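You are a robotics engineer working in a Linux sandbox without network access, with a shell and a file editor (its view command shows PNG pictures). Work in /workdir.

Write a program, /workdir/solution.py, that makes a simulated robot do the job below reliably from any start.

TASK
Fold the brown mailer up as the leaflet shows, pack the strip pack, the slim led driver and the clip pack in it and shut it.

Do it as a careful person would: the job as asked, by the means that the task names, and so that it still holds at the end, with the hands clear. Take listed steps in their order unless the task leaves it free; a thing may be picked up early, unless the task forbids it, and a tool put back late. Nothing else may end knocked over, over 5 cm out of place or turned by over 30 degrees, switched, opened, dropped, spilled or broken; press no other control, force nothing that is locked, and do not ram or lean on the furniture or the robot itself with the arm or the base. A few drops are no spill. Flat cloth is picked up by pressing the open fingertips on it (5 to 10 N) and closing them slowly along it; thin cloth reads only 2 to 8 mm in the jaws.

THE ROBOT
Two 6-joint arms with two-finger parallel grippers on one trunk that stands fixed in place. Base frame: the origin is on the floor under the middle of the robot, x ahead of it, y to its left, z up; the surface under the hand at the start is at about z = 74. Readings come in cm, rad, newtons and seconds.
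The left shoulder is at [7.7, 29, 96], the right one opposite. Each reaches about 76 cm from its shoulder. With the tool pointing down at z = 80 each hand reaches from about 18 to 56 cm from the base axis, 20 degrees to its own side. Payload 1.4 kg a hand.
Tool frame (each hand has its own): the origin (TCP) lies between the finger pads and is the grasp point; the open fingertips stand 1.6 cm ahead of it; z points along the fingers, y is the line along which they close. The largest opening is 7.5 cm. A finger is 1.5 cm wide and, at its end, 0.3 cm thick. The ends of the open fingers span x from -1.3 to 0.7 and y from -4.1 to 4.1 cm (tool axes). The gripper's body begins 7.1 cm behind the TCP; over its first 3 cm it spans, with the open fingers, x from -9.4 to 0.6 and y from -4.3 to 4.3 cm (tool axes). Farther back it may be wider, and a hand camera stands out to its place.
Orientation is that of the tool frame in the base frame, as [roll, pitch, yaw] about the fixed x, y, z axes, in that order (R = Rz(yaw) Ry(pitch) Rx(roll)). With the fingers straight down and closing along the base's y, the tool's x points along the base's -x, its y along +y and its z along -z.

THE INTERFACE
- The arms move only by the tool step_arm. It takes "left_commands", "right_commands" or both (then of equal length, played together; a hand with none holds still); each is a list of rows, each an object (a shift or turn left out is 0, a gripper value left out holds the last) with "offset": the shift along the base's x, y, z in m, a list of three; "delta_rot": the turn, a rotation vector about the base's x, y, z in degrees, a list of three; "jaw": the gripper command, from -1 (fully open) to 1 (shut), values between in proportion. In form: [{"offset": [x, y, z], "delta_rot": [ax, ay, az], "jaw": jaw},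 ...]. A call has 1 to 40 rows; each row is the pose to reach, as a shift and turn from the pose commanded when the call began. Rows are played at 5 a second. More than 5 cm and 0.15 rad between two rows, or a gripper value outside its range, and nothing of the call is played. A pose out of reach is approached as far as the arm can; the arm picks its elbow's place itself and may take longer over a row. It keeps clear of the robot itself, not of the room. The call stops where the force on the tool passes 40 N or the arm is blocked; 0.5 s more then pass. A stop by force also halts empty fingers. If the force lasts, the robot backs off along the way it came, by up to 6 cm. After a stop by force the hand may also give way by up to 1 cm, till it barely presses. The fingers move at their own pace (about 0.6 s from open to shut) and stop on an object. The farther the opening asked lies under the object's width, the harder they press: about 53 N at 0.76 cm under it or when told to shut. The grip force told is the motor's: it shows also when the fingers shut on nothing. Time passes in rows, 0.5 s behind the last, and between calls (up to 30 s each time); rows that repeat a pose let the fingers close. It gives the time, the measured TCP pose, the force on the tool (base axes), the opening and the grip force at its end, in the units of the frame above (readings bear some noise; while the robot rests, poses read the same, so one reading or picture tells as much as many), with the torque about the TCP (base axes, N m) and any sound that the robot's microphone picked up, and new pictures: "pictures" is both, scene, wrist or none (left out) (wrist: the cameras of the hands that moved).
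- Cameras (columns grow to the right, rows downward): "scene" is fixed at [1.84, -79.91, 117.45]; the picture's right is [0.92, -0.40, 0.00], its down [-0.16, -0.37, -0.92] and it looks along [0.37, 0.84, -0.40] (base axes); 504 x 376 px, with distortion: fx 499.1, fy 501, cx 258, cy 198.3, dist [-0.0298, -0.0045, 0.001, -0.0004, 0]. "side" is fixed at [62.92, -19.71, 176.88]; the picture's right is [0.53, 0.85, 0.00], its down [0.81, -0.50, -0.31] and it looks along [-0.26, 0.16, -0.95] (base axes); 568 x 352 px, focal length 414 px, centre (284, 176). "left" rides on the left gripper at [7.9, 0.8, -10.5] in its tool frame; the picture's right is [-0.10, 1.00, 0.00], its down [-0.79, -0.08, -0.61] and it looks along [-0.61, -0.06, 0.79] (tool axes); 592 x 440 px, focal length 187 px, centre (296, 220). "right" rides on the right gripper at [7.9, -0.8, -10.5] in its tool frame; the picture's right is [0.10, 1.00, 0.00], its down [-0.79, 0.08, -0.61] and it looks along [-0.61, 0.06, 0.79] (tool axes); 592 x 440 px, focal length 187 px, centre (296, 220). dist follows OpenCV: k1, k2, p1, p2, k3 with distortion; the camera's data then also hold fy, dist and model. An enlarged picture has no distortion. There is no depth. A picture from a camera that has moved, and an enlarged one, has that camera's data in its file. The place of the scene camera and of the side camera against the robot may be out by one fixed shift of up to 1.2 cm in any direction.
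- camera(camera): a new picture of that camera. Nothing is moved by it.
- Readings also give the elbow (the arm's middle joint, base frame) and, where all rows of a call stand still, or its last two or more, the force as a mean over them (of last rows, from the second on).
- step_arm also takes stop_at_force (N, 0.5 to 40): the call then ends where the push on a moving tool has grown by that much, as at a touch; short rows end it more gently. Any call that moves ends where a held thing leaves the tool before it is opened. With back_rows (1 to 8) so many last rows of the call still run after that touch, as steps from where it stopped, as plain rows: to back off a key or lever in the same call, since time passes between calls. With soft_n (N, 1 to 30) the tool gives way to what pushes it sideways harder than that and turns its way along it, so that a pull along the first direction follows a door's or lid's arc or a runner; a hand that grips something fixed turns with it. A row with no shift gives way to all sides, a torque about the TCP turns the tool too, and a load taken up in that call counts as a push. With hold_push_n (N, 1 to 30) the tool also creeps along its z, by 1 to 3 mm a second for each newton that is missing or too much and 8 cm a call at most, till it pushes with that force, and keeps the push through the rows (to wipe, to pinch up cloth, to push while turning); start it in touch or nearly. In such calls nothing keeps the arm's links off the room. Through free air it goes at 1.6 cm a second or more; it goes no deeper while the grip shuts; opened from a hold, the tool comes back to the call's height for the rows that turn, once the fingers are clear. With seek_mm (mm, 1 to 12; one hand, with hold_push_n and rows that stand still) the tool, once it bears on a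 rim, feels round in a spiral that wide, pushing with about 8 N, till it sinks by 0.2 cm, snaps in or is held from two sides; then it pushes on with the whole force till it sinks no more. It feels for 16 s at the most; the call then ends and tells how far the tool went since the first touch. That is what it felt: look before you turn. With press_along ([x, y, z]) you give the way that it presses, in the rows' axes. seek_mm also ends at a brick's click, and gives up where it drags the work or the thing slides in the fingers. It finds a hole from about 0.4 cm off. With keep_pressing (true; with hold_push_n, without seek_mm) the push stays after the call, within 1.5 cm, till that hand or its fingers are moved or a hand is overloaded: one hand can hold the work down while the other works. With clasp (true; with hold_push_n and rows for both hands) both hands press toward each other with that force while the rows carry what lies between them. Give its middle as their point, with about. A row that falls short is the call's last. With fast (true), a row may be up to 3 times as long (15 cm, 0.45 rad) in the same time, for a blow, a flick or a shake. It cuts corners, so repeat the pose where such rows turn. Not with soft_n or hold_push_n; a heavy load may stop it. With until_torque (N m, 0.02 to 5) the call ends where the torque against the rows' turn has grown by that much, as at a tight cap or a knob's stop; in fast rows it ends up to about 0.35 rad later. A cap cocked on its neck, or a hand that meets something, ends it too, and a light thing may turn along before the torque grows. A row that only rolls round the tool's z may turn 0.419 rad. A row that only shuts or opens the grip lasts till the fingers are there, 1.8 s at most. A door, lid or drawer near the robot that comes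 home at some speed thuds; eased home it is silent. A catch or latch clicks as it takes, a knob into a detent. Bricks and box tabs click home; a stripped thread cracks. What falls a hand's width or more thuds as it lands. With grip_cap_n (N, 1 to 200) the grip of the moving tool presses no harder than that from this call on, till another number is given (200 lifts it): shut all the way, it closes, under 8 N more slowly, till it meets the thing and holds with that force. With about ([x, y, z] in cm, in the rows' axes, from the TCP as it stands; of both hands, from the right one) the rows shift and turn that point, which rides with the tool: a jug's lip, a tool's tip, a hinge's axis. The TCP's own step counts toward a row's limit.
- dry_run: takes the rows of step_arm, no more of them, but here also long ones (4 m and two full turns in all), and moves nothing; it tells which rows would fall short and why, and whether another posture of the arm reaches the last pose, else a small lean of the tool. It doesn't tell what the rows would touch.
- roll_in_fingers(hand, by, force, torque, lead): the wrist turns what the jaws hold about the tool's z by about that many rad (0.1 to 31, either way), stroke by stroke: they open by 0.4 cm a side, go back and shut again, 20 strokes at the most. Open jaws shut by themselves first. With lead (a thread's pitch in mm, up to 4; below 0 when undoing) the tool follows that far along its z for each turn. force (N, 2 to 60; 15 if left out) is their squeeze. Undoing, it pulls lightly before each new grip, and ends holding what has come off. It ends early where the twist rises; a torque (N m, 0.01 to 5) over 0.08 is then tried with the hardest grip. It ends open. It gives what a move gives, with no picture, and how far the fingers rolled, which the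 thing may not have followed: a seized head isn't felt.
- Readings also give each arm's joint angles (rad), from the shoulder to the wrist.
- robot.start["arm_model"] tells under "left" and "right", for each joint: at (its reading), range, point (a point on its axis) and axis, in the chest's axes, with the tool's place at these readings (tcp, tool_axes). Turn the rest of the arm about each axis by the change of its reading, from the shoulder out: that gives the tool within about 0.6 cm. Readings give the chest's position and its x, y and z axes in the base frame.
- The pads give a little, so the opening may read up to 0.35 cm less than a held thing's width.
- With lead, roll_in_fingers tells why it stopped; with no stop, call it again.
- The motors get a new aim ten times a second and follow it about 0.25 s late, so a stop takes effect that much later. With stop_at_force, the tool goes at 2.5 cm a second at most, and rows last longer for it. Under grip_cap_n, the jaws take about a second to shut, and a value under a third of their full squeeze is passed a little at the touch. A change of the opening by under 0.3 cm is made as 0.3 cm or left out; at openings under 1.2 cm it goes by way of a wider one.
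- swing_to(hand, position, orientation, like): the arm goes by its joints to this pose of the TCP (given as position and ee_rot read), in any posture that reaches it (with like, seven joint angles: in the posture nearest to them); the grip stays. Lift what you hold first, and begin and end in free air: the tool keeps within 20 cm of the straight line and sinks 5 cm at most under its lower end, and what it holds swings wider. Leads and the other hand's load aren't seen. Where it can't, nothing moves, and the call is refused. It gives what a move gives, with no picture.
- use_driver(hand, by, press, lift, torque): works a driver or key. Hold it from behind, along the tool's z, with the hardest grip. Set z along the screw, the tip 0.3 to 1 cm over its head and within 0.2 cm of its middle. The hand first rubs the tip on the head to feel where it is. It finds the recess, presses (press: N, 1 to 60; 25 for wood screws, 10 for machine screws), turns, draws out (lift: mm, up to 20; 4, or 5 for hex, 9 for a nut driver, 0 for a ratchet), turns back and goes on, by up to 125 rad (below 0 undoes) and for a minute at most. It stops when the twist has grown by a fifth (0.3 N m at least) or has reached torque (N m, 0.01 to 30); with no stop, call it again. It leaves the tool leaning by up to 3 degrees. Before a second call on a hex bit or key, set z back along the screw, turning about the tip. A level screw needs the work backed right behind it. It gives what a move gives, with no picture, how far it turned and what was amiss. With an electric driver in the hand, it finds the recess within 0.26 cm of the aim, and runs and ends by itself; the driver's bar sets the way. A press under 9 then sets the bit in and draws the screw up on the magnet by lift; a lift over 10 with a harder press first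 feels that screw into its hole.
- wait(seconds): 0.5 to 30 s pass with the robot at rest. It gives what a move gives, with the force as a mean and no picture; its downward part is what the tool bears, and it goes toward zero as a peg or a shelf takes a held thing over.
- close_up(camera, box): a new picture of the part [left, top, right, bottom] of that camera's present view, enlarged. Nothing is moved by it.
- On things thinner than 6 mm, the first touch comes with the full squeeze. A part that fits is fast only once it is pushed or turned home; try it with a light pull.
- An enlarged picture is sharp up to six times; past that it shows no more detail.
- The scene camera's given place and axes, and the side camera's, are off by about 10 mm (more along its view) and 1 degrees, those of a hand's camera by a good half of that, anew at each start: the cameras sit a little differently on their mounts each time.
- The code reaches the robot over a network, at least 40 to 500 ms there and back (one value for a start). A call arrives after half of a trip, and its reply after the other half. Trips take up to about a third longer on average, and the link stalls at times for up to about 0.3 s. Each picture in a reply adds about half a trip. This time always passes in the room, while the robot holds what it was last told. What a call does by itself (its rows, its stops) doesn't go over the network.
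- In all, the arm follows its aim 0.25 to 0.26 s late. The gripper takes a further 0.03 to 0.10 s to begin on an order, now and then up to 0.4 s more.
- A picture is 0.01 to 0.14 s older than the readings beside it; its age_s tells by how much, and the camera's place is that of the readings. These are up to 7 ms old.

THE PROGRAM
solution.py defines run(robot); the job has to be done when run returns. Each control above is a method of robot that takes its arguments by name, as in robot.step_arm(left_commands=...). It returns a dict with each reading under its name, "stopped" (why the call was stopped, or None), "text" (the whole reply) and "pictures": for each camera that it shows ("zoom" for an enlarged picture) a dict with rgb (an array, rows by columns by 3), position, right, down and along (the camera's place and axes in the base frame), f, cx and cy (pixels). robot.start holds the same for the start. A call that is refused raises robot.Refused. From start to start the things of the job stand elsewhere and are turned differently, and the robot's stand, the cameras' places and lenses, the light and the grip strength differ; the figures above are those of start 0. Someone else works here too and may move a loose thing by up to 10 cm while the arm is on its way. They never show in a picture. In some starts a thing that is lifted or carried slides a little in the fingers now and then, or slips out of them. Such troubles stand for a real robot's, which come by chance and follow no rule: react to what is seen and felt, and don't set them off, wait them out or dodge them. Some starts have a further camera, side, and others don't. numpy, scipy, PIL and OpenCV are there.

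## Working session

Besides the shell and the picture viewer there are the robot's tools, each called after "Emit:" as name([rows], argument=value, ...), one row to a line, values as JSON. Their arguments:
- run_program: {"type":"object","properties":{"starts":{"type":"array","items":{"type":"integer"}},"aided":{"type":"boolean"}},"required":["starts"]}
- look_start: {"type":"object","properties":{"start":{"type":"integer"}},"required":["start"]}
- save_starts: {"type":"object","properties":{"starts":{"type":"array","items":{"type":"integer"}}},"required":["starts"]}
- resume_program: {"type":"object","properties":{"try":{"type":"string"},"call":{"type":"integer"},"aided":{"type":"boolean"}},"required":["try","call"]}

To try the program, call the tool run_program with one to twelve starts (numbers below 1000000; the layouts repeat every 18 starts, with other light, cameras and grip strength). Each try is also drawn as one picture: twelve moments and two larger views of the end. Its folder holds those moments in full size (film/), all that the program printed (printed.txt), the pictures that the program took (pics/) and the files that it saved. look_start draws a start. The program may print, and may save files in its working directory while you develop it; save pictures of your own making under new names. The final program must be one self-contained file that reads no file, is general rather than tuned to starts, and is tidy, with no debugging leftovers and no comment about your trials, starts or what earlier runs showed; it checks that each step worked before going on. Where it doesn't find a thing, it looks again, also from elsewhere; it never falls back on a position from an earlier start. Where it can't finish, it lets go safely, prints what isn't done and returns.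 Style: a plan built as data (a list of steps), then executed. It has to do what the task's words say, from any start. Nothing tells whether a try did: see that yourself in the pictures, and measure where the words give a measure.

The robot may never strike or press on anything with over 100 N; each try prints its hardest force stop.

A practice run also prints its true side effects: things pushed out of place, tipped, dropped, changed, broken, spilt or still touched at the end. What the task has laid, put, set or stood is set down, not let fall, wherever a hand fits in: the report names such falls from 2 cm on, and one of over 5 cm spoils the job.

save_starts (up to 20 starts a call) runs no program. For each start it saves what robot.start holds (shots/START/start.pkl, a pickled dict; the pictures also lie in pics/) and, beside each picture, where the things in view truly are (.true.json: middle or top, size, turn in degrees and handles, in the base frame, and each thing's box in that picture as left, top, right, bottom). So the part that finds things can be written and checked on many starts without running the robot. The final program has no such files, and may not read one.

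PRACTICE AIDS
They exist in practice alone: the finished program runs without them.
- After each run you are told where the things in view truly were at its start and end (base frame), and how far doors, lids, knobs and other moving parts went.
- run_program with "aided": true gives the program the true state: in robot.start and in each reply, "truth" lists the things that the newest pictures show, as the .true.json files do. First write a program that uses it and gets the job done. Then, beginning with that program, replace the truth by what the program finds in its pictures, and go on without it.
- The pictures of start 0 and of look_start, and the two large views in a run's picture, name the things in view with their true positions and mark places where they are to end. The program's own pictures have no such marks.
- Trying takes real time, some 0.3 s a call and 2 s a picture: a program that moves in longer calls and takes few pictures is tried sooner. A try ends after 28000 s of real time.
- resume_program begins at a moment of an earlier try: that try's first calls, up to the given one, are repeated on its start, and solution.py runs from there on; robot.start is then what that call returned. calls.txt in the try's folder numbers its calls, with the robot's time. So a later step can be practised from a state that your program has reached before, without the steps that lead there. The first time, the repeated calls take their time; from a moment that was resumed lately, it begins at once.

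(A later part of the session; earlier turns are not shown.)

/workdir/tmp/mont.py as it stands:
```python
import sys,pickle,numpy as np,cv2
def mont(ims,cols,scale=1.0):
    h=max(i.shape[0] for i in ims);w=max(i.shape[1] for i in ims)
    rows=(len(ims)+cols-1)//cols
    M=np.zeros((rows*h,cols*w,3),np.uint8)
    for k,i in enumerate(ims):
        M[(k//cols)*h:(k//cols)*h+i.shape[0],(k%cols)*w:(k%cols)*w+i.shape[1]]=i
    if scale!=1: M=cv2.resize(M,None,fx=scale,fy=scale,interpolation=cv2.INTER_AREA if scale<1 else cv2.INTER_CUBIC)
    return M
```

```bash
cd /workdir && cat src/b_mailer.py src/d_job.py src/e_poses.py
```

```text
# ------------------------------------------------------------------------------- the mailer

CARD = 0.27  # thickness
BASE_U, BASE_V = 5.9, 9.84  # creases around the floor
EAR_V, WING_V = 9.49, 8.7
LID_U, TUCK_U = 12.66, 24.15
TOP_V, INNER_V = 16.53, 17.21


def cut_blank():
    """For each panel: its parent, a point and the axis of its crease, and its outline when flat."""
    def symmetric(half):
        return half + [(u, -v) for u, v in half[::-1]]

    ear = [(6.3, EAR_V), (6.3, 14.7), (6.65, 15.05), (10.9, 15.05), (12.25, 12.6), (12.45, EAR_V)]
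    panels = {
        'base': (None, BASE_U * U, V, symmetric([(BASE_U, BASE_V), (-BASE_U, BASE_V)])),
        'front': ('base', -BASE_U * U, V, symmetric(
            [(-11.6, 0.01), (-11.73, 0.5), (-12.1, 0.9), (-12.65, 1.05), (-12.65, 9.6), (-BASE_U, 9.6)])),
        'back': ('base', BASE_U * U, -V, symmetric([(12.7, 9.6), (BASE_U, 9.6)])),
        'lid': ('back', LID_U * U, -V, symmetric([(24.2, 8.8), (LID_U, 8.8)])),
        'tuck': ('lid', TUCK_U * U, -V, symmetric(
            [(30.3, 6.1), (30.13, 6.95), (29.65, 7.65), (28.95, 8.13), (28.1, 8.3), (TUCK_U, 8.3)])),
    }
    for hand, sign in SIDE.items():
        for name, parent, crease, outline in (
                ('front ear', 'front', EAR_V, [(-u, v) for u, v in ear]),
                ('back ear', 'back', EAR_V, ear),
                ('wing', 'lid', WING_V, [(13.05, WING_V), (13.15, 9.7), (13.55, 10.7), (14.2, 11.65),
                                         (15.15, 12.65), (16.4, 13.6), (17.9, 14.55), (21.55, 14.55),
                                         (23.55, WING_V)]),
                ('outer', 'base', BASE_V, [(6.08, BASE_V), (6.08, 16.62), (-6.08, 16.62), (-6.08, BASE_V)]),
                ('top', hand + ' outer', TOP_V, [(5.68, TOP_V), (5.66, INNER_V), (-5.66, INNER_V), (-5.68, TOP_V)]),
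                ('inner', hand + ' top', INNER_V, [(5.66, INNER_V), (5.33, 23.83), (-5.33, 23.83), (-5.66, INNER_V)])):
            panels[f'{hand} {name}'] = (parent, sign * crease * V, sign * U, [(u, sign * v) for u, v in outline])
    return {name: (*rest, np.array(outline)) for name, (*rest, outline) in panels.items()}


PANELS = cut_blank()


def panel(name, angles):
    """The pose of a panel's middle plane. The angle 'base' tips the floor up about the back crease."""
    if name is None:
        return pose(CARD / 2 * UP)
    parent, point, axis, _ = PANELS[name]
    return panel(parent, angles) @ hinge(point, axis, angles.get(name, 0))


def crease_force(angle, length, lever):
    """The force that bends a crease further."""
    return 0.047 * length * (0.42 * angle + 27) / lever


# ------------------------------------------------------------------------- moving the hands

OPEN = 7.5


class Job:
    """The robot's two hands, and what is known of the mailer and the things to pack."""

    def __init__(self, robot):
        self.robot, self.reading = robot, robot.start
        self.aims = {hand: self.read(hand) for hand in SIDE}
        self.arms = {hand: Arm(hand, inverse(self.read(hand)) @ View(robot.start['pictures'][hand]).pose)
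                     for hand in SIDE}
        self.place = flat(35, 0, 0)
        self.angles = dict.fromkeys(PANELS, 0.0)
        self.things, self.packed = {}, set()
        self.first_hand = 'left'
        self.heard = ''

    def call(self, control, **arguments):
        reply = getattr(self.robot, control)(**arguments)
        if 'left_position' in reply:
            self.reading = reply
        self.heard += ' '.join(re.findall('heard: (.*)', reply['text']))
        return reply

    def read(self, hand):
        axes = Rotation.from_euler('xyz', self.reading[hand + '_ee_rot']).as_matrix()
        return pose(self.reading[hand + '_position'], axes)

    def width(self, hand):
        return self.reading[hand + '_width']

    def to_room(self, hand, frame):
        return self.place @ mirrored(hand, frame)

    def from_room(self, hand, frame):
        return mirrored(hand, inverse(self.place) @ frame)

    def true(self, hand):
        return self.arms[hand].true(self.read(hand))

    def at(self, hand):
        return self.from_room(hand, self.true(hand))

    def aim(self, hand):
        return self.from_room(hand, self.arms[hand].true(self.aims[hand]))

    def margin(self, hand, poses):
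        return min(self.arms[hand].margin(self.to_room(hand, frame)) for frame in poses)

    def pushing(self, hand, frame, force, part=FINGER_END):
        """The aim that makes a part of the tool exert a force when the tool is at this pose."""
        mirror = np.array([1, SIDE[hand], 1])
        force = self.place[:3, :3] @ (mirror * force)
        return self.from_room(hand, self.arms[hand].sprung(self.to_room(hand, frame), force, mirror * part))

    def command(self, hand, frame):
        aim = self.aims[hand]
        return {'offset': ((frame[:3, 3] - aim[:3, 3]) / 100).tolist(),
                'delta_rot': np.degrees(rotation_vector(frame[:3, :3] @ aim[:3, :3].T)).tolist()}

    def play(self, rows, widths, **options):
        """Plays rows of poses as the robot reads them. Tells whether it stopped at a touch."""
        hitches = 0
        while any(rows.values()):
            commands = {}
            for hand, way in rows.items():
                commands[hand + '_commands'] = [self.command(hand, frame) for frame in way[:40]]
                for row, width in zip(commands[hand + '_commands'], widths.get(hand, [])):
                    row['jaw'] = float(np.clip(1 - 2 * width / OPEN, -1, 1))
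            reply = self.call('step_arm', **commands, **options)
            stopped = reply['stopped'] or ''
            short = re.search(r'out of reach.*?row (\d+) \((.*?short by ([\d.]+) cm and ([\d.]+) rad)', reply['text'])
            hitches += bool(stopped or short)
            if 'now the measured one' in stopped:
                count = len(next(iter(rows.values())))
                rows = {hand: rows.get(hand, [self.aims[hand]] * count) for hand in SIDE}
            self.aims.update({hand: self.read(hand) if stopped or short else way[:40][-1]
                              for hand, way in rows.items()})
            if not stopped and not short:
                done = 40
            elif 'as much as was asked' in stopped:
                return True
            elif 'left the tool' in stopped and hitches < 20:
                done = int(re.search(r'row (\d+)', stopped).group(1)) - 1
            elif not stopped and float(short.group(3)) < 2.5 and float(short.group(4)) < 0.12 and hitches < 8:
                done = int(short.group(1))
            else:
                raise Trouble(stopped or short.group(2))
            bridge, _ = self.lay_out({hand: way[done:done + 1] for hand, way in rows.items()}, 4)
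            widths = {hand: [*np.repeat(way[done:done + 1], len(bridge[hand])), *way[done + 1:]]
                      for hand, way in widths.items()}
            rows = {hand: bridge[hand] + way[done + 1:] for hand, way in rows.items()}
        return False

    def lay_out(self, ways, step):
        """Rows from the present aims through the ways' poses, and the row at which each is reached."""
        rows, last, marks = {hand: [] for hand in ways}, dict(self.aims), []
        for goals in zip(*ways.values()):
            count = 1
            for hand, goal in zip(ways, goals):
                axes = [self.arms[hand].between(last[hand], goal, share)[:3, :3] for share in np.linspace(0, 1, 7)]
                turn = 6 * max(np.linalg.norm(rotation_vector(b @ a.T)) for a, b in zip(axes, axes[1:]))
                distance = np.linalg.norm(goal[:3, 3] - last[hand][:3, 3])
                count = max(count, int(np.ceil(max(distance / step, turn / 0.12) - 1e-6)))
            for hand, goal in zip(ways, goals):
                rows[hand] += [self.arms[hand].between(last[hand], goal, (k + 1) / count) for k in range(count)]
                last[hand] = goal
            marks.append(len(rows[hand]) - 1)
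        return rows, marks

    def reaches(self, hand, way):
        """Whether the robot would follow a way of true poses in the room."""
        rows = self.lay_out({hand: [self.arms[hand].told(frame) for frame in way]}, 4)[0][hand]
        commands = [self.command(hand, frame) for frame in rows[::-1 - len(rows) // 40][::-1]]
        return 'fall short' not in self.call('dry_run', **{hand + '_commands': commands})['text']

    def travel(self, ways, widths=None, step=2.5, hold=0, **options):
        """Leads hands through true poses in the room; a width is one for all poses or one for each."""
        ways = {hand: [self.arms[hand].told(frame) for frame in np.reshape(way, (-1, 4, 4))]
                for hand, way in ways.items()}
        rows, marks = self.lay_out(ways, step)
        rows = {hand: way + way[-1:] * hold for hand, way in rows.items()}
        widths = {hand: np.interp(np.arange(len(rows[hand])), marks, np.broadcast_to(width, len(marks)))
                  for hand, width in (widths or {}).items() if width is not None}
        return self.play(rows, widths, **options)

    def move_both(self, ways, widths=None, **options):
        return self.travel({hand: self.to_room(hand, np.array(way)) for hand, way in ways.items()},
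                           widths, **options)

    def move(self, hand, way, width=None, **options):
        return self.move_both({hand: way}, {hand: width}, **options)

    def grip(self, hand, frame, low=0.1, high=0.8):
        """Shuts the fingers at a pose, anew if they stop short of a firm grip. Tells whether they hold card."""
        self.move(hand, frame, 0, step=1, hold=2)
        for _ in range(3):
            if self.reading[hand + '_grasp_force'] < 25:
                self.move(hand, frame, self.width(hand) + 0.35, hold=1)
                self.move(hand, frame, 0, hold=2)
        return low < self.width(hand) < high

    def let_go(self, hand, width=3, back=7):
        here = self.at(hand)
        self.move(hand, here, width, hold=2)
        self.move(hand, backed(here, back), step=3)

    def bear_down(self, hand, frame, force):
        """Aims ever lower under a pose till the hand presses that hard."""
        free = self.reading[hand + '_force'][2]
        for depth in np.arange(0.25, 1.7, 0.2):
            self.move(hand, shifted(frame, -depth * UP), step=1, hold=1)
            if self.reading[hand + '_force'][2] > free + force:
                return

    def settle(self, hand, frame):
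        """Aims beyond a pose by what the hand lags behind; the aim's height is the pose's."""
        here, aim = self.at(hand), self.aim(hand)
        position = aim[:3, 3] + frame[:3, 3] - here[:3, 3]
        position[2] = frame[2, 3]
        self.move(hand, pose(position, frame[:3, :3] @ here[:3, :3].T @ aim[:3, :3]), step=0.6, hold=1)

    def look(self, doubts=None, shift=1.0):
        """Measures the mailer's place, doubtful by shift, and the angles named: name -> (guesses, doubt)."""
        views = [self.view(hand) for hand in SIDE]
        self.place, self.angles = fit_mailer(views, self.place, self.angles, doubts or {}, shift)

    def view(self, hand):
        picture = self.call('camera', camera=hand)['pictures'][hand]
        view, arm = View(picture), self.arms[hand]
        view.pose = self.true(hand) @ arm.mount
        view.mark_gripper(self.true(hand), self.width(hand))
        return view


# ----------------------------------------------------------------------- poses of the hands

LOOKOUT = tool([-7, 15, 21], lean(-62, 38), -U)
ASIDE = shifted(LOOKOUT, 8 * V)


def finger(which, width):
    """The end of one finger, on the side of the tool's y that is given by the sign."""
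    return np.array([0.08, which * width / 2, 1.6])


def ear_panel(wall, wall_angle, ear_angle):
    return panel(f'left {wall} ear', {wall: wall_angle, f'left {wall} ear': ear_angle})


def holder(height):
    """Shut fingers that hold the flat blank down."""
    return tool([8, 3, height], lean(-50, 18), V)


def on_ear(ear, reach, tilt=12, skew=0, width=4):
    """The lower of two open fingers at the back ear of the flat blank."""
    point = apply(ear_panel('back', 0, ear), [9.3, EAR_V + reach, -CARD / 2])
    return tool(point, lean(-90 - skew, tilt), heading(180 - skew), finger(1, width))


def low_grip(wall, ear, slant=22):
    """A grip on a back ear that is possible while its wall is low."""
    return ear_panel('back', wall, ear) @ tool([9, EAR_V + 2.1, 0], heading(-90 - slant), -U)


def high_grip(wall, ear):
    """A grip on a back ear that is possible once its wall is steep."""
    return ear_panel('back', wall, ear) @ tool([9.6, EAR_V + 2.1, 0], heading(-136), U)


def clamp(wall=90):
    """A grip on the front wall over its top edge."""
    return panel('front', {'front': wall}) @ tool([-10.1, 6, 0], heading(-33), V, TCP)


def scoop(wall, u, height, width):
    """The clamp's attitude, with its lower fingertip at a given place."""
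    axes = clamp(wall)[:3, :3]
    return pose([u, 5.2, height] - axes @ finger(-np.sign(axes[2, 1]), width), axes)


# By the ear's angle: azimuth and tilt of the fingers, azimuth of the camera, height on the wall.
EAR_SWEEP = {'back': {-30: (-90, 38, 200, 2.4), 20: (-90, 38, 215, 2.2), 60: (-88, 36, 242, 1.6),
                      100: (-65, 33, 250, 1.4), 135: (-54, 35, 258, 1.4), 165: (-41, 41, 258, 1.4)},
             'front': {-30: (-70, 34, 240, 2.2), 20: (-70, 34, 240, 2.0), 60: (-80, 32, 250, 1.6),
                       100: (-86, 27, 255, 1.4), 135: (-92, 27, 255, 1.4), 165: (-100, 25, 255, 1.4)}}


def ear_sweep(wall, wall_angle, ear):
    """Shut fingers behind an ear, and the way they push it."""
    table = EAR_SWEEP[wall]
    azimuth, tilt, camera, height = (np.interp(ear, list(table), column) for column in zip(*table.values()))
    frame = ear_panel(wall, wall_angle, ear)
    point = apply(frame, [(BASE_U + height) * (1 if wall == 'back' else -1), EAR_V + 4.5, -0.35])
    return tool(point, lean(azimuth, tilt), heading(camera)), frame[:3, 2]


def behind_lid(wall):
    """Shut fingers behind the upper corner of the lid, which stands in line with the back wall."""
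    return tool(apply(panel('lid', {'back': wall}), [23.2, 7.2, -0.14]), lean(-82, 62), -U, (0.7, 0, 1.6))


BOTH_EARS = tool([0.45, EAR_V, 1.2], lean(0, 35), -U)


def astride(height, u=-1, tilt=26):
    """The fingers on either side of a side wall."""
    return tool([u, 9.5, height], lean(0, tilt), -U)


def side_tool(point, tilt, part):
    """The fingers close along v and are tilted inward."""
    return tool(point, cos(26) * lean(-90, tilt) + sin(26) * U, -U, part)


def roller(outer, fold, tilt, width):
    """One finger on the inner wall, which is folded so far from the outer one; and the way it pushes."""
    frame = panel('left inner', {'left outer': outer, 'left top': fold / 2, 'left inner': fold / 2})
    return side_tool(apply(frame, [-1.5, INNER_V + 4, -0.2]), tilt, (0.3, -width / 2 - 0.05, 1.6)), frame[:3, 2]


def roller_span(fold):
    """The tilt and width that put the roller's other finger on the upright outer wall."""
    tilt = min(50, 90 - fold / 2)
    inner = apply(roller(90, fold, tilt, 0)[0], (0.3, -0.05, 1.6))
    return tilt, min(7.4, (10.05 - inner[1]) / cos(tilt))


def squeezer(tilt, width, height):
    """The outer finger low on the outer wall."""
    return side_tool([-1.5, 10.02, height], tilt, (0.3, width / 2, 1.6))


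def lid_grip(back):
    """A grip on the upright lid and its flat wing."""
    return tool(apply(panel('lid', {'back': back}), [LID_U + 8, 6.7, 0]), lean(-90, 52), UP)


def wing_roller(back, wing, gap):
    """One finger on the wing, the other a gap behind the lid: pose, width and the way it pushes."""
    angles = {'back': back, 'left wing': wing}
    frame = panel('left wing', angles)
    point = apply(frame, [LID_U + 6.3, WING_V + 4.5, -CARD / 2 - 0.22 * max(0, cos(wing))])
    rear = apply(panel('lid', angles), [LID_U + 6.3, 0, -CARD / 2])[0] + gap
    width = max(0, rear - point[0])
    return tool(point + width / 2 * U, lean(-94, 52), UP), width, frame[:3, 2]


def tuck_sweep(back, tuck):
    """Shut fingers behind the tuck flap of the upright lid, and the way they push it."""
    frame = panel('tuck', {'back': back, 'tuck': tuck})
    part = (np.interp(tuck, [60, 120], [0.65, 0.1]), 0, 1.6)
    return tool(apply(frame, [TUCK_U + 4.6, 0, -CARD / 2]), lean(-75, 45), -U, part), frame[:3, 2]


def cross_tool(point, tilt, slant, part):
    """The fingers close along u; they are tilted toward the lid and slanted inward."""
    return tool(point, cos(slant) * lean(0, tilt) - sin(slant) * V, V, part)


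def nudger(u, height, v=0):
    """Shut fingers in the box, tilted so as to pass between the front wall and the lid."""
    tilt = np.interp(u, [-1.1, 1, 2.3, 4.4], [9, 15, 20, 26])
    return cross_tool([u, v, height], tilt, 15 - 2 * min(v, 0), FINGER_END)


PEEK = cross_tool([0, -4, 10], 12, 0, FINGER_END)


def lid_cup(lid, tuck, tilt, slack):
    """One finger on the tuck flap, the other on the lid or some slack off it: pose and width."""
    angles = {'back': 90, 'lid': lid, 'tuck': tuck}
    point, top = apply(panel('tuck', angles), [TUCK_U + 4, -3, -CARD / 2]), panel('lid', angles)
    width = (apply(top, [LID_U, 0, -CARD / 2]) - point) @ top[:3, 2] / (lean(0, tilt + 90) @ top[:3, 2]) + slack
    return cross_tool(point, tilt, np.interp(lid, [0, 40], [45, 22]), finger(-1, width)), width


def lid_press(lid, tilt, width):
    """The rear finger on the lid."""
    point = apply(panel('lid', {'back': 90, 'lid': lid}), [LID_U + 7.5, -3, -CARD / 2])
    return cross_tool(point, tilt, 22, finger(1, width))


def backstop(gap):
    """Shut fingers behind the back wall."""
    return tool([6.04 + gap, 1.5, 4], lean(-90, 62), -U, (0.65, 0, 1.6))
```

```bash
cd /workdir && cat F; ./F 096_start43 "raise the back wall" "crease" 220 | tail -22; python3 - <<'P'
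import sys;sys.path.insert(0,'/workdir/dev');sys.path.insert(0,'/workdir/tmp')
import cv2
from mont import mont
ims=[cv2.imread('/workdir/runs/095_start43/pics/%s.png'%n) for n in '131_left 132_right 140_left 141_right 147_left 148_right'.split()]
cv2.imwrite('/workdir/tmp/a.png',mont(ims,2,1))
P
```

```text
#!/bin/bash
# ./F rundir from to [width]: log between two step titles
grep -v dry_run runs/$1/log.txt | sed 's/lag\[[-0. 1]*\] //g' | awk "/: $2/,/${3:-zzzz}/" | cut -c1-${4:-190}
#101 164s pry_ear:1062 R[9.9 8.5 5.0] lag[-0.1 0.5 -0.2] F[0 1 -2] w3.99 Rbe=76
#102 166s pry_ear:1063 R[9.4 13.2 4.0] F[1 -2 -2] w3.97 Rbe=37
#103 169s take_back_ear:1098 R[8.9 16.9 4.5] F[1 0 2] w2.96 
  LOOK still_in_place:1083 0.3s err[-0.02 -0.01 -0.03] Rbe 34/37 
#106 173s scoop_ear:1070 R[9.0 10.8 2.7] lag[0.1 0.4 -0.1] F[2 7 6] w2.98 Rbe=46
#107 175s scoop_ear:1072 R[9.0 11.1 1.6] F[-1 1 2] w1.20 Rbe=38
#108 176s scoop_ear:1073/grip:739 R[9.0 10.9 1.6] F[-1 1 2] w0.21 Rbe=45
#109 178s take_back_ear:1101 L[7.9 3.1 11.0] lag[-0.0 -0.0 -0.2] F[0 0 -2] w0.00 
#110 180s raise_back_wall:1127 L[-2.6 12.6 16.0] lag[0.3 -0.3 0.0] F[2 1 -1] w3.00 
#111 185s raise_back_wall:1128 R[21.6 9.8 3.7] lag[-0.7 0.1 0.2] F[-0 -1 2] w0.21 box[10.8 -2.7 29.7] Rbe=35 back=69
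#112 192s raise_back_wall:1130 L[9.2 17.2 9.0] F[-1 -0 0] w3.00 box[0.1 1.3 -6.1] 
  LOOK raise_back_wall:1132 0.2s err[-0.18 -0.13 -0.56] back 71/69 base 1/1 Rbe 40/36 
#115 194s raise_back_wall:1134 L[7.1 11.8 3.6] lag[-0.1 0.2 -0.0] F[-3 -0 1] w3.00 
#116 196s raise_back_wall:1135/grip:739 L[7.1 11.8 3.6] lag[-0.1 0.2 0.0] F[4 1 -0] w0.21 
#117 198s raise_back_wall:1139 R[5.8 11.3 3.6] F[-0 0 1] w3.00 
#118 199s raise_back_wall:1140 R[4.0 17.0 6.9] lag[0.2 0.1 -0.1] F[1 -1 -3] w3.00 
#119 201s raise_back_wall:1141 L[5.6 11.6 3.8] F[3 -0 -0] w0.21 box[-0.6 -0.4 -1.7] back=88 Lbe=2 base=2
#120 206s raise_back_wall:1143 R[4.8 17.1 9.6] F[3 -0 -1] w4.51 box[-0.6 -0.4 -1.7] 
  LOOK raise_back_wall:1144 0.2s err[-0.18 0.06 0.26] back 89/88 base 1/2 Rbe 32/35 
#123 209s raise_back_wall:1145 R[4.3 11.6 4.3] lag[-0.2 0.0 0.5] F[0 1 2] w4.51 box[0.2 0.1 1.7] Rbe=37
#124 210s raise_back_wall:1146/grip:739 R[5.9 11.9 3.9] lag[0.0 0.3 0.1] F[-3 4 2] w0.21 box[-0.0 0.7 0.5] Rbe=1 back=90
=== call 125, 212 s: crease the back wall
```

View /workdir/tmp/a.png

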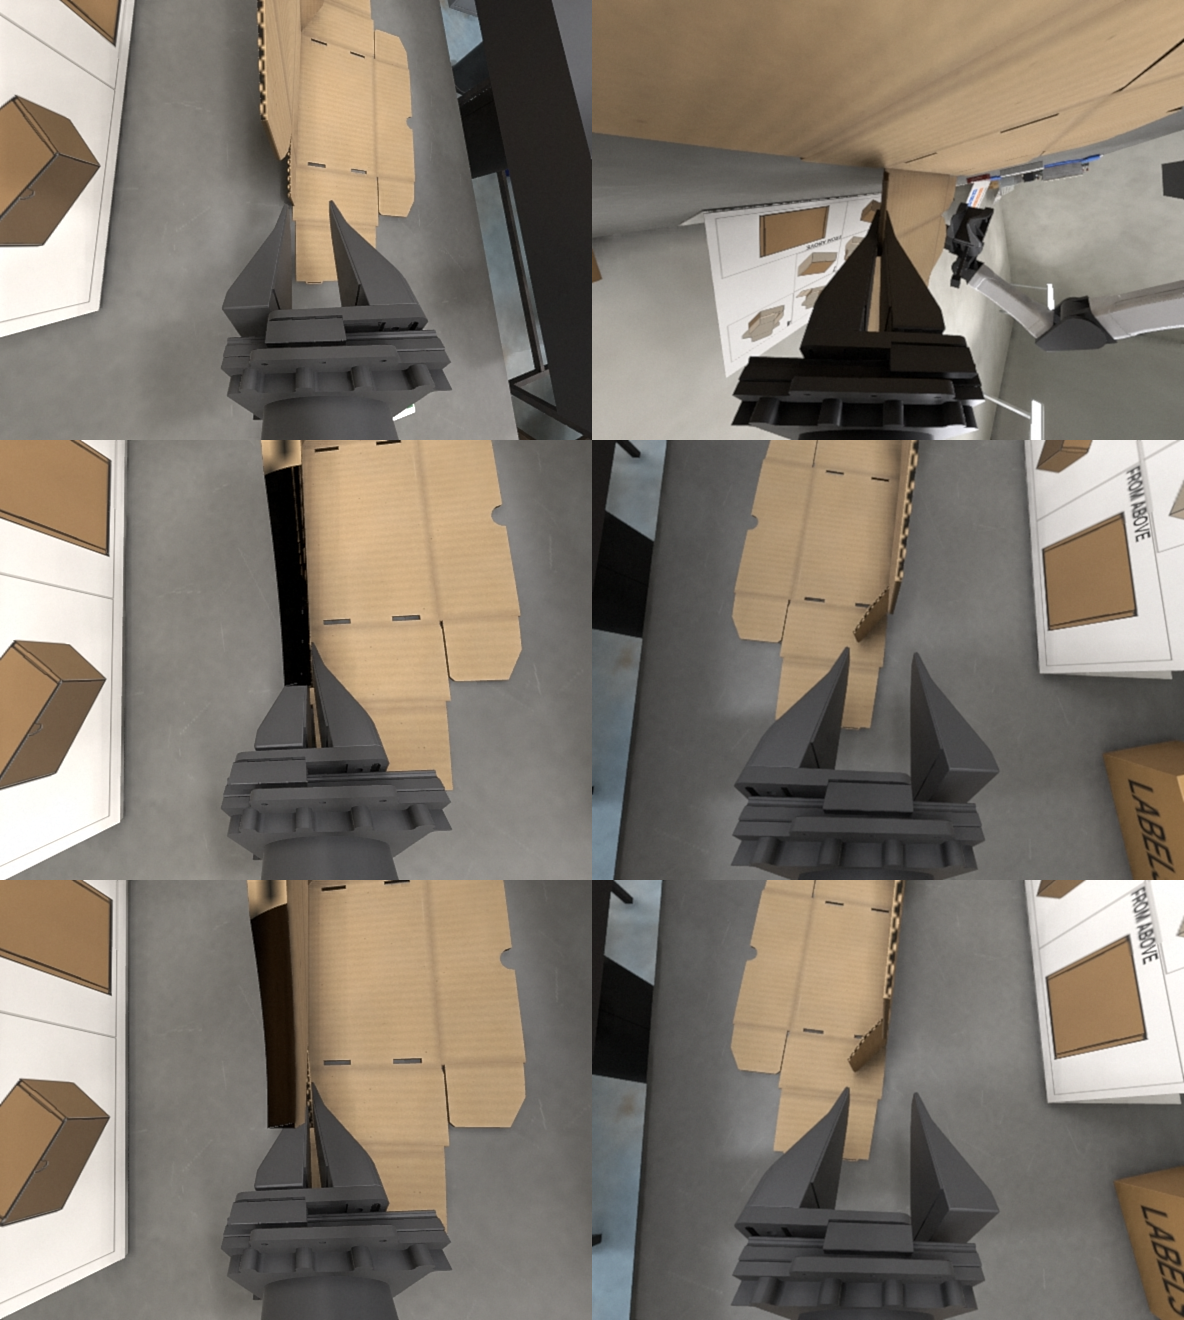

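```bash
cd /workdir && cat src/c_vision.py
```

```text
# ----------------------------------------------------------------------------------- seeing

CARD_HUE = 0.24
FINGER_CORNER = (0.42, 0.16, 1.6)  # the corner of a fingertip that the hand's camera sees foremost


class View:
    """A picture of a hand's camera, with its colours balanced on the grey gripper."""

    def __init__(self, picture):
        left, _, right = np.linalg.svd(np.stack([picture['right'], picture['down'], picture['along']], 1))
        self.pose = pose(picture['position'], left @ right)
        self.focus, self.centre = picture['f'], np.array([picture['cx'], picture['cy']]) - 0.5
        rgb = picture['rgb'].astype(np.float32)
        column = int(self.centre[0])
        grey = rgb[-35:, column - 25:column + 25].mean((0, 1))
        self.rgb = rgb * (grey.mean() / grey)
        self.light = self.rgb.mean(2)
        self.warmth = self.rgb[..., 0] - self.rgb[..., 2]
        self.hue = self.warmth / (self.light + 8)
        self.gripper = np.zeros_like(self.light)

    def pixels(self, points, camera=None):
        seen = apply(inverse(self.pose if camera is None else camera), points)
        return self.focus * seen[..., :2] / np.maximum(seen[..., 2:], 0.5) + self.centre

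    def on_level(self, pixels, height):
        rays = np.c_[(pixels - self.centre) / self.focus, np.ones(len(pixels))] @ self.pose[:3, :3].T
        return self.pose[:3, 3] + rays * ((height - self.pose[2, 3]) / np.minimum(rays[:, 2:], -0.05))

    def mark_gripper(self, hand_pose, width):
        """Notes which pixels the hand itself covers."""
        parts = [[(x, y, z) for x in (-9.6, 0.9) for y in (-4.7, 4.7) for z in (-6.2, -13)]]
        for sign in (-1, 1):
            parts.append([(x, sign * (width / 2 + y), z) for x, thick, z in (
                (-0.6, 0.4, 1.8), (0.8, 0.4, 1.8), (-9.6, 2.7, -5), (0.8, 2.7, -5), (0.8, 2.7, -6.6))
                for y in (-0.1, thick)])
        for part in parts:
            corners = self.pixels(apply(hand_pose, part)).round().astype(np.int32)
            cv2.fillConvexPoly(self.gripper, cv2.convexHull(corners), 1)


def sample(image, pixels):
    """An image's values at a table of pixel positions; not a number outside of it."""
    pixels = pixels.astype(np.float32)
    return cv2.remap(image, pixels[..., 0], pixels[..., 1], cv2.INTER_LINEAR, borderValue=np.nan)


def draw_blank():
    """A map of the flat blank at 10 cells a cm: the number of the panel, or -1."""
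    chart = np.full((700, 700), -1, np.int32)
    for number, (*_, outline) in enumerate(PANELS.values()):
        cv2.fillPoly(chart, [(outline[:, ::-1] * 10 + 350).round().astype(np.int32)], number)
    return chart


def trace_outlines():
    """Points half a cm apart round each panel: the panel's number, the point, the way out."""
    rows = []
    for number, (*_, outline) in enumerate(PANELS.values()):
        sense = np.sign(cv2.contourArea(outline.astype(np.float32), True))
        for start, end in zip(outline, np.roll(outline, -1, 0)):
            count, along = round(2 * np.linalg.norm(end - start)), unit(end - start)
            rows += [[number, *(start + (end - start) * (k + 0.5) / count), 0, sense * along[1], -sense * along[0], 0]
                     for k in range(count)]
    rows = np.array(rows)
    return rows[:, 0].astype(int), rows[:, 1:4], rows[:, 4:]


BLANK = draw_blank()
EDGE_PANEL, EDGE_POINT, EDGE_OUT = trace_outlines()
# For each crease, the edge points that turn with it.
TURNS_WITH = {name: EDGE_PANEL == number for number, name in enumerate(PANELS)}
for _name in reversed(PANELS):
    if PANELS[_name][0]:
        TURNS_WITH[PANELS[_name][0]] = TURNS_WITH[PANELS[_name][0]] | TURNS_WITH[_name]


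def panel_at(points):
    cells = np.clip(np.round(points[..., :2] * 10 + 350), 0, 699).astype(int)
    return BLANK[cells[..., 0], cells[..., 1]]


def first_hit(frames, eye, points):
    """Where the rays from the eye first meet a panel, as a share of the way to their points."""
    start = np.einsum('pij,pi->pj', frames[:, :3, :3], eye - frames[:, :3, 3])[:, None]
    rays = (points - eye) @ frames[:, :3, :3]
    share = -start[..., 2] / np.where(np.abs(rays[..., 2]) < 1e-6, 1e-6, rays[..., 2])
    hit = (share > 0) & (panel_at(start + share[..., None] * rays) == np.arange(len(frames))[:, None])
    return np.where(hit, share, np.inf).min(0)


class Contour:
    """The edges of the mailer that a camera should see against the room."""

    def __init__(self, view, camera, frames):
        eye, axes = camera[:3, 3], frames[EDGE_PANEL, :3, :3]
        points = np.einsum('nij,nj->ni', axes, EDGE_POINT) + frames[EDGE_PANEL, :3, 3]
        out, normal = np.einsum('nij,nj->ni', axes, EDGE_OUT), axes[..., 2]
        distance = np.linalg.norm(eye - points, axis=1)
        facing = np.sum((eye - points) * normal, 1) / distance
        across = np.cross(points - eye, np.cross(normal, out))
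        across *= (np.sign(np.sum(across * out, 1)) / np.linalg.norm(across, axis=1))[:, None]
        seen = (np.abs(facing) > 0.15) & (apply(inverse(camera), points)[:, 2] > 2)
        seen &= first_hit(frames, eye, points - 0.2 * out) > 0.99
        for gap in (0.3, 0.7):
            seen &= np.isinf(first_hit(frames, eye, points + gap * across))
        points = points + CARD / 2 * np.sign(facing)[:, None] * normal
        pixels = view.pixels(points, camera)
        seen &= sample(view.gripper, pixels[None])[0] == 0
        self.index, self.points, self.pixels = np.nonzero(seen)[0], points[seen], pixels[seen]
        along = view.pixels(self.points + 0.01 * np.cross(normal, out)[seen], camera) - self.pixels
        self.normals = along[:, ::-1] * [1, -1] / np.linalg.norm(along, axis=1, keepdims=True)
        outward = view.pixels(self.points + 0.01 * across[seen], camera) - self.pixels
        self.normals *= np.sign(np.sum(outward * self.normals, 1))[:, None]
        # How many pixels an edge moves outward for each cm that its point moves.
        slope = -np.sum(self.normals * (self.pixels - view.centre), 1)
        depth = apply(inverse(camera), self.points)[:, 2:]
        self.gradient = np.c_[view.focus * self.normals, slope] / depth @ camera[:3, :3].T

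    def turning(self, point, axis):
        return np.sum(self.gradient * np.cross(axis, self.points - point), 1)

    def search(self, view, reach):
        """How far outward the card ends in the picture at each point; not a number where it doesn't."""
        steps = np.arange(-np.ceil(reach.max()) - 3, np.ceil(reach.max()) + 3.1, 0.5)
        line = self.pixels[:, None] + steps[:, None] * self.normals[:, None]
        warmth, light, hue, gripper = (sample(image, line) for image in (view.warmth, view.light, view.hue, view.gripper))
        inner, outer, steps = np.s_[:, :-12], np.s_[:, 12:], steps[6:-6]
        fits = (hue[inner] > CARD_HUE) & (hue[outer] < hue[inner] - 0.17) & (light[outer] > 0.4 * light[inner])
        fits &= (gripper[outer] == 0) & (np.abs(steps) <= reach[:, None])
        drop = np.nan_to_num(warmth[:, 4:-8] - warmth[:, 8:-4])
        best = np.clip((fits * drop * np.exp(-0.5 * (steps / reach[:, None]) ** 2)).argmax(1), 1, len(steps) - 2)
        before, peak, after = (drop[np.arange(len(best)), best + k] for k in (-1, 0, 1))
        fine = np.clip(0.5 * (before - after) / np.minimum(before - 2 * peak + after, -1e-6), -0.5, 0.5)
        return np.where(fits[np.arange(len(best)), best] & (peak > 7), steps[best] + fine / 2, np.nan)


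class Fit:
    """The mailer's place and angles, and the cameras' poses, that bring its edges onto the pictures'."""

    def __init__(self, views, place, angles, doubts, shift, camera_doubt=(0.1, 0.004)):
        self.views, self.start = views, (place, angles)
        self.spread = np.r_[shift, shift, 3 * shift, [doubts.get(name, 0.3 if name == 'base' else 1) for name in PANELS],
                            np.tile(np.repeat(camera_doubt, 3), len(views))]
        self.set_state(np.zeros(len(self.spread)))
        for narrowing in (1, 1, 0.6, 0.4, 0.25, 0.15, 0.08, 0.04, 0):
            self.improve(narrowing)

    def set_state(self, state):
        self.state = state
        self.place = self.start[0] @ flat(*state[:3], 0)
        self.angles = {name: self.start[1][name] + change for name, change in zip(PANELS, state[3:])}
        self.cameras = [view.pose @ twist(six) for view, six in zip(self.views, state[3 + len(PANELS):].reshape(-1, 6))]

    def improve(self, narrowing):
        frames = np.array([self.place @ panel(name, self.angles) for name in PANELS])
        slopes, misses, reaches, self.contours = [np.zeros((0, len(self.state)))], [[]], [[]], []
        for number, (view, camera) in enumerate(zip(self.views, self.cameras)):
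            contour = Contour(view, camera, frames)
            if not len(contour.index):
                continue
            slope = np.zeros((len(contour.index), len(self.state)))
            slope[:, :2] = contour.gradient @ self.start[0][:3, :2]
            slope[:, 2] = contour.turning(self.place[:3, 3], np.radians(UP))
            for column, (name, (_, point, axis, _)), frame in zip(slope.T[3:], PANELS.items(), frames):
                column[:] = TURNS_WITH[name][contour.index] * contour.turning(
                    apply(frame, point), np.radians(frame[:3, :3] @ axis))
            first = 3 + len(PANELS) + 6 * number
            slope[:, first:first + 3] = -contour.gradient @ camera[:3, :3]
            slope[:, first + 3:first + 6] = -np.transpose([contour.turning(camera[:3, 3], axis) for axis in camera[:3, :3].T])
            reach = np.clip(2.5 * narrowing * np.linalg.norm(slope * self.spread, axis=1), 3, 45)
            contour.miss = contour.search(view, reach)
            found = np.isfinite(contour.miss)
            slopes.append(slope[found]), misses.append(contour.miss[found]), reaches.append(reach[found])
            self.contours.append(contour)
        slope, miss, reach = np.concatenate(slopes), np.concatenate(misses), np.concatenate(reaches)
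        change = np.zeros(len(self.state))
        for _ in range(4):
            weight = 1 / (1 + (5 * (miss - slope @ change) / reach) ** 2) / (reach / 3) ** 2
            self.information = slope.T @ (slope * weight[:, None]) + np.diag(self.spread ** -2)
            change = np.linalg.solve(self.information, slope.T @ (weight * miss) - self.state / self.spread ** 2)
        self.set_state(self.state + change)
        self.matches = int(np.sum(np.abs(miss - slope @ change) < 1.2))
        self.support = self.matches / max(1, sum(len(contour.index) for contour in self.contours))


def fit_mailer(views, place, angles, doubts, shift):
    """The best fit from all the guesses at the angles, and from farther afield if the mailer has been moved."""
    spread = {name: doubt for name, (_, doubt) in doubts.items()}
    starts = [{**angles, **dict(zip(doubts, guesses))}
              for guesses in product(*(np.atleast_1d(guess) for guess, _ in doubts.values()))]
    fit = max((Fit(views, place, start, spread, shift) for start in starts), key=lambda fit: fit.support)
    if fit.support < 0.45:
        afield = max((Fit(views, place @ flat(u, v, yaw, 0), fit.start[1], spread, 2) for u, v, yaw in product(
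            (-7, 0, 7), (-7, 0, 7), (-12, 0, 12))), key=lambda fit: fit.matches * fit.support)
        fit = afield if afield.support > 0.6 and afield.matches > 1.5 * fit.matches else fit
    return fit.place, {**angles, **{name: fit.angles[name] for name in doubts}}


def find_blank(views):
    """The rough place of the flat blank, and how well it matches."""
    grid = np.stack(np.meshgrid(np.arange(-20, 100.0), np.arange(-70, 70.0), [TABLE], indexing='ij'), -1)[:, :, 0]
    chart = 0
    for view in views:
        pixels = view.pixels(grid)
        known = (sample(view.gripper, pixels) == 0) & (apply(inverse(view.pose), grid)[..., 2] > 2)
        chart = chart + known * np.where(sample(view.hue, pixels) > CARD_HUE, 1, -1).astype(np.float32)
    cells = np.stack(np.meshgrid(np.arange(-36, 37), np.arange(-36, 37), [0], indexing='ij'), -1)[:, :, 0]
    best = (-np.inf,)
    for yaw in range(-180, 180, 3):
        shape = (panel_at(apply(flat(0, 0, -yaw), cells)) >= 0).astype(np.float32)
        template = 2 * shape - cv2.dilate(shape, np.ones((9, 9)))
        _, score, _, (column, row) = cv2.minMaxLoc(cv2.matchTemplate(chart, template, cv2.TM_CCORR))
        best = max(best, (score / np.abs(template).sum() / len(views), *grid[row + 36, column + 36, :2], yaw))
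    return flat(*best[1:]), best[0]


def find_fingertips(view, hand_pose, width):
    """The pixels of both fingertips, or None if they don't stand out."""
    found = []
    for sign in (-1, 1):
        corner = np.add(FINGER_CORNER, width / 2 * V) * [1, sign, 1]
        tip, root = view.pixels(apply(hand_pose, [corner, corner + [0, 0.2 * sign, -2.5]]))
        along = (root - tip) / 100
        across = along[::-1] * [-1, 1]
        patch = tip + np.arange(-110, 176)[:, None, None] * along + np.arange(-110, 110)[:, None] * across
        image = sample(view.light, patch)
        dark, light = np.percentile(image[-48:], 8), np.median(image[:95])
        if not light > 1.6 * dark + 10:
            return None
        _, labels = cv2.connectedComponents((image < (dark + light) / 2).astype(np.uint8))
        rows, columns = np.nonzero(labels == np.bincount(labels[-1][labels[-1] > 0], minlength=1).argmax())
        near = (rows > rows.min() + 4) & (rows < rows.min() + 12)
        if rows.min() == 0 or not near.any():
            return None
        found.append(patch[rows.min(), round(columns[near].mean())])
    return np.array(found)


# Length, width and height; the colour channel that stands out on the thing, and by how much.
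THINGS = {'strip pack': ((12.2, 3.2, 1.6), 2, 0.17), 'slim led driver': ((8.8, 3.8, 1.8), 1, 0.1),
          'clip pack': ((5.6, 4.2, 1.7), 0, 0.4)}
COMPASS = np.array([heading(azimuth)[:2] for azimuth in range(180, 540, 15)])


def corners_of(name, levels=(0, 1)):
    return np.array([(x, y, z) for x in (-0.5, 0.5) for y in (-0.5, 0.5) for z in levels]) * THINGS[name][0]


def coloured_corners(name):
    """The packs are coloured all round, the driver only by a patch at each end of its top."""
    return corners_of(name) if 'pack' in name else corners_of(name, (1,)) * [0.95, 0.61, 1]


def patches(view, name):
    """Lists of the largest outlines of a thing's colour: where it is full, then also where glare pales it."""
    _, channel, full = THINGS[name]
    rgb = cv2.GaussianBlur(view.rgb, (0, 0), 0.6)
    lead = (rgb[..., channel] - np.delete(rgb, channel, 2).max(2)) / (view.light + 15)
    for least in (full, 0.6 * full, 0.35 * full):
        outlines, _ = cv2.findContours((lead > least).astype(np.uint8), cv2.RETR_EXTERNAL, cv2.CHAIN_APPROX_NONE)
        yield sorted((outline[:, 0].astype(float) for outline in outlines if len(outline) > 7), key=len)[-20:]


def fit_thing(view, name, pixels, posed, first, ways=COMPASS, weights=0):
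    """Poses a thing so that its colour reaches as far as the pixels do, each way. Gives the miss in cm, too."""
    def misses(state):
        reach = (view.pixels(apply(posed(state), coloured_corners(name))) @ ways.T).max(0)
        return np.r_[reach - (pixels @ ways.T).max(0) - 0.2, weights * state]

    fit = least_squares(misses, first, loss='soft_l1', x_scale='jac')
    scale = np.linalg.norm(posed(fit.x)[:3, 3] - view.pose[:3, 3]) / view.focus
    return scale * np.sqrt(np.mean(fit.fun[:len(ways)] ** 2)), fit.x


def find_thing(view, name, level=TABLE):
    """The pose of the middle of a thing's underside, or None if it isn't seen lying flat at that level."""
    size, best, least = np.ptp(coloured_corners(name), axis=0), None, 0.22
    for outlines in patches(view, name):
        for pair in combinations_with_replacement(outlines, 2):
            pixels = np.concatenate(pair)
            top = view.on_level(pixels, level + THINGS[name][0][2])
            middle, sides, yaw = cv2.minAreaRect(top[:, :2].astype(np.float32))
            if 0.8 < max(sides) / size[0] < 1.7 and 0.6 < min(sides) / size[1] < 2.2:
                for turn in (0, 90):
                    miss, state = fit_thing(view, name, pixels, lambda at: flat(*at, level), [*middle, yaw + turn])
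                    if miss < least and np.linalg.norm(state[:2] - view.pose[:2, 3]) < 36:
                        best, least = flat(*state, level), miss
        if best is not None:
            return best
    return None


def find_slide(view, name, hand_pose, held):
    """How far a thing has slid and turned between the fingers, from its end that faces the camera."""
    def posed(state):
        return hand_pose @ slid(held, *state)

    fits = [fit_thing(view, name, pixels, posed, [0, 0], COMPASS[:13], np.array([1, 0.3]))
            for outlines in patches(view, name) for pixels in outlines if len(pixels) > 50]
    miss, state = min(fits, key=lambda fit: fit[0] + 0.04 * abs(fit[1][0]), default=(np.inf, None))
    return state if miss < 0.25 else None


def slid(held, shift, turn):
    """A thing's pose in the tool's frame, after it slid along the table and turned between the fingertips."""
    thing = inverse(held)
    return hinge(np.array([0, 0, 1]), V, turn) @ shifted(thing, shift * np.cross(V, thing[:3, 2]))


def bare_table(view, points, besides):
    """Which of the points are seen to be bare table, apart from the body with the given corners."""
    colour, own = np.ptp(view.rgb, axis=2), np.zeros_like(view.light)
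    cv2.fillConvexPoly(own, cv2.convexHull(view.pixels(besides).round().astype(np.int32)), 1)
    own = cv2.dilate(own, np.ones((15, 15)))
    light, colour, gripper, own = (sample(image, view.pixels(points)) for image in (view.light, colour, view.gripper, own))
    usual = np.median(light[(gripper == 0) & (own == 0) & (colour < 0.2 * light)])
    return (own > 0) | (gripper == 0) & (np.abs(light - usual) < 0.35 * usual) & (colour < 0.2 * usual)
```

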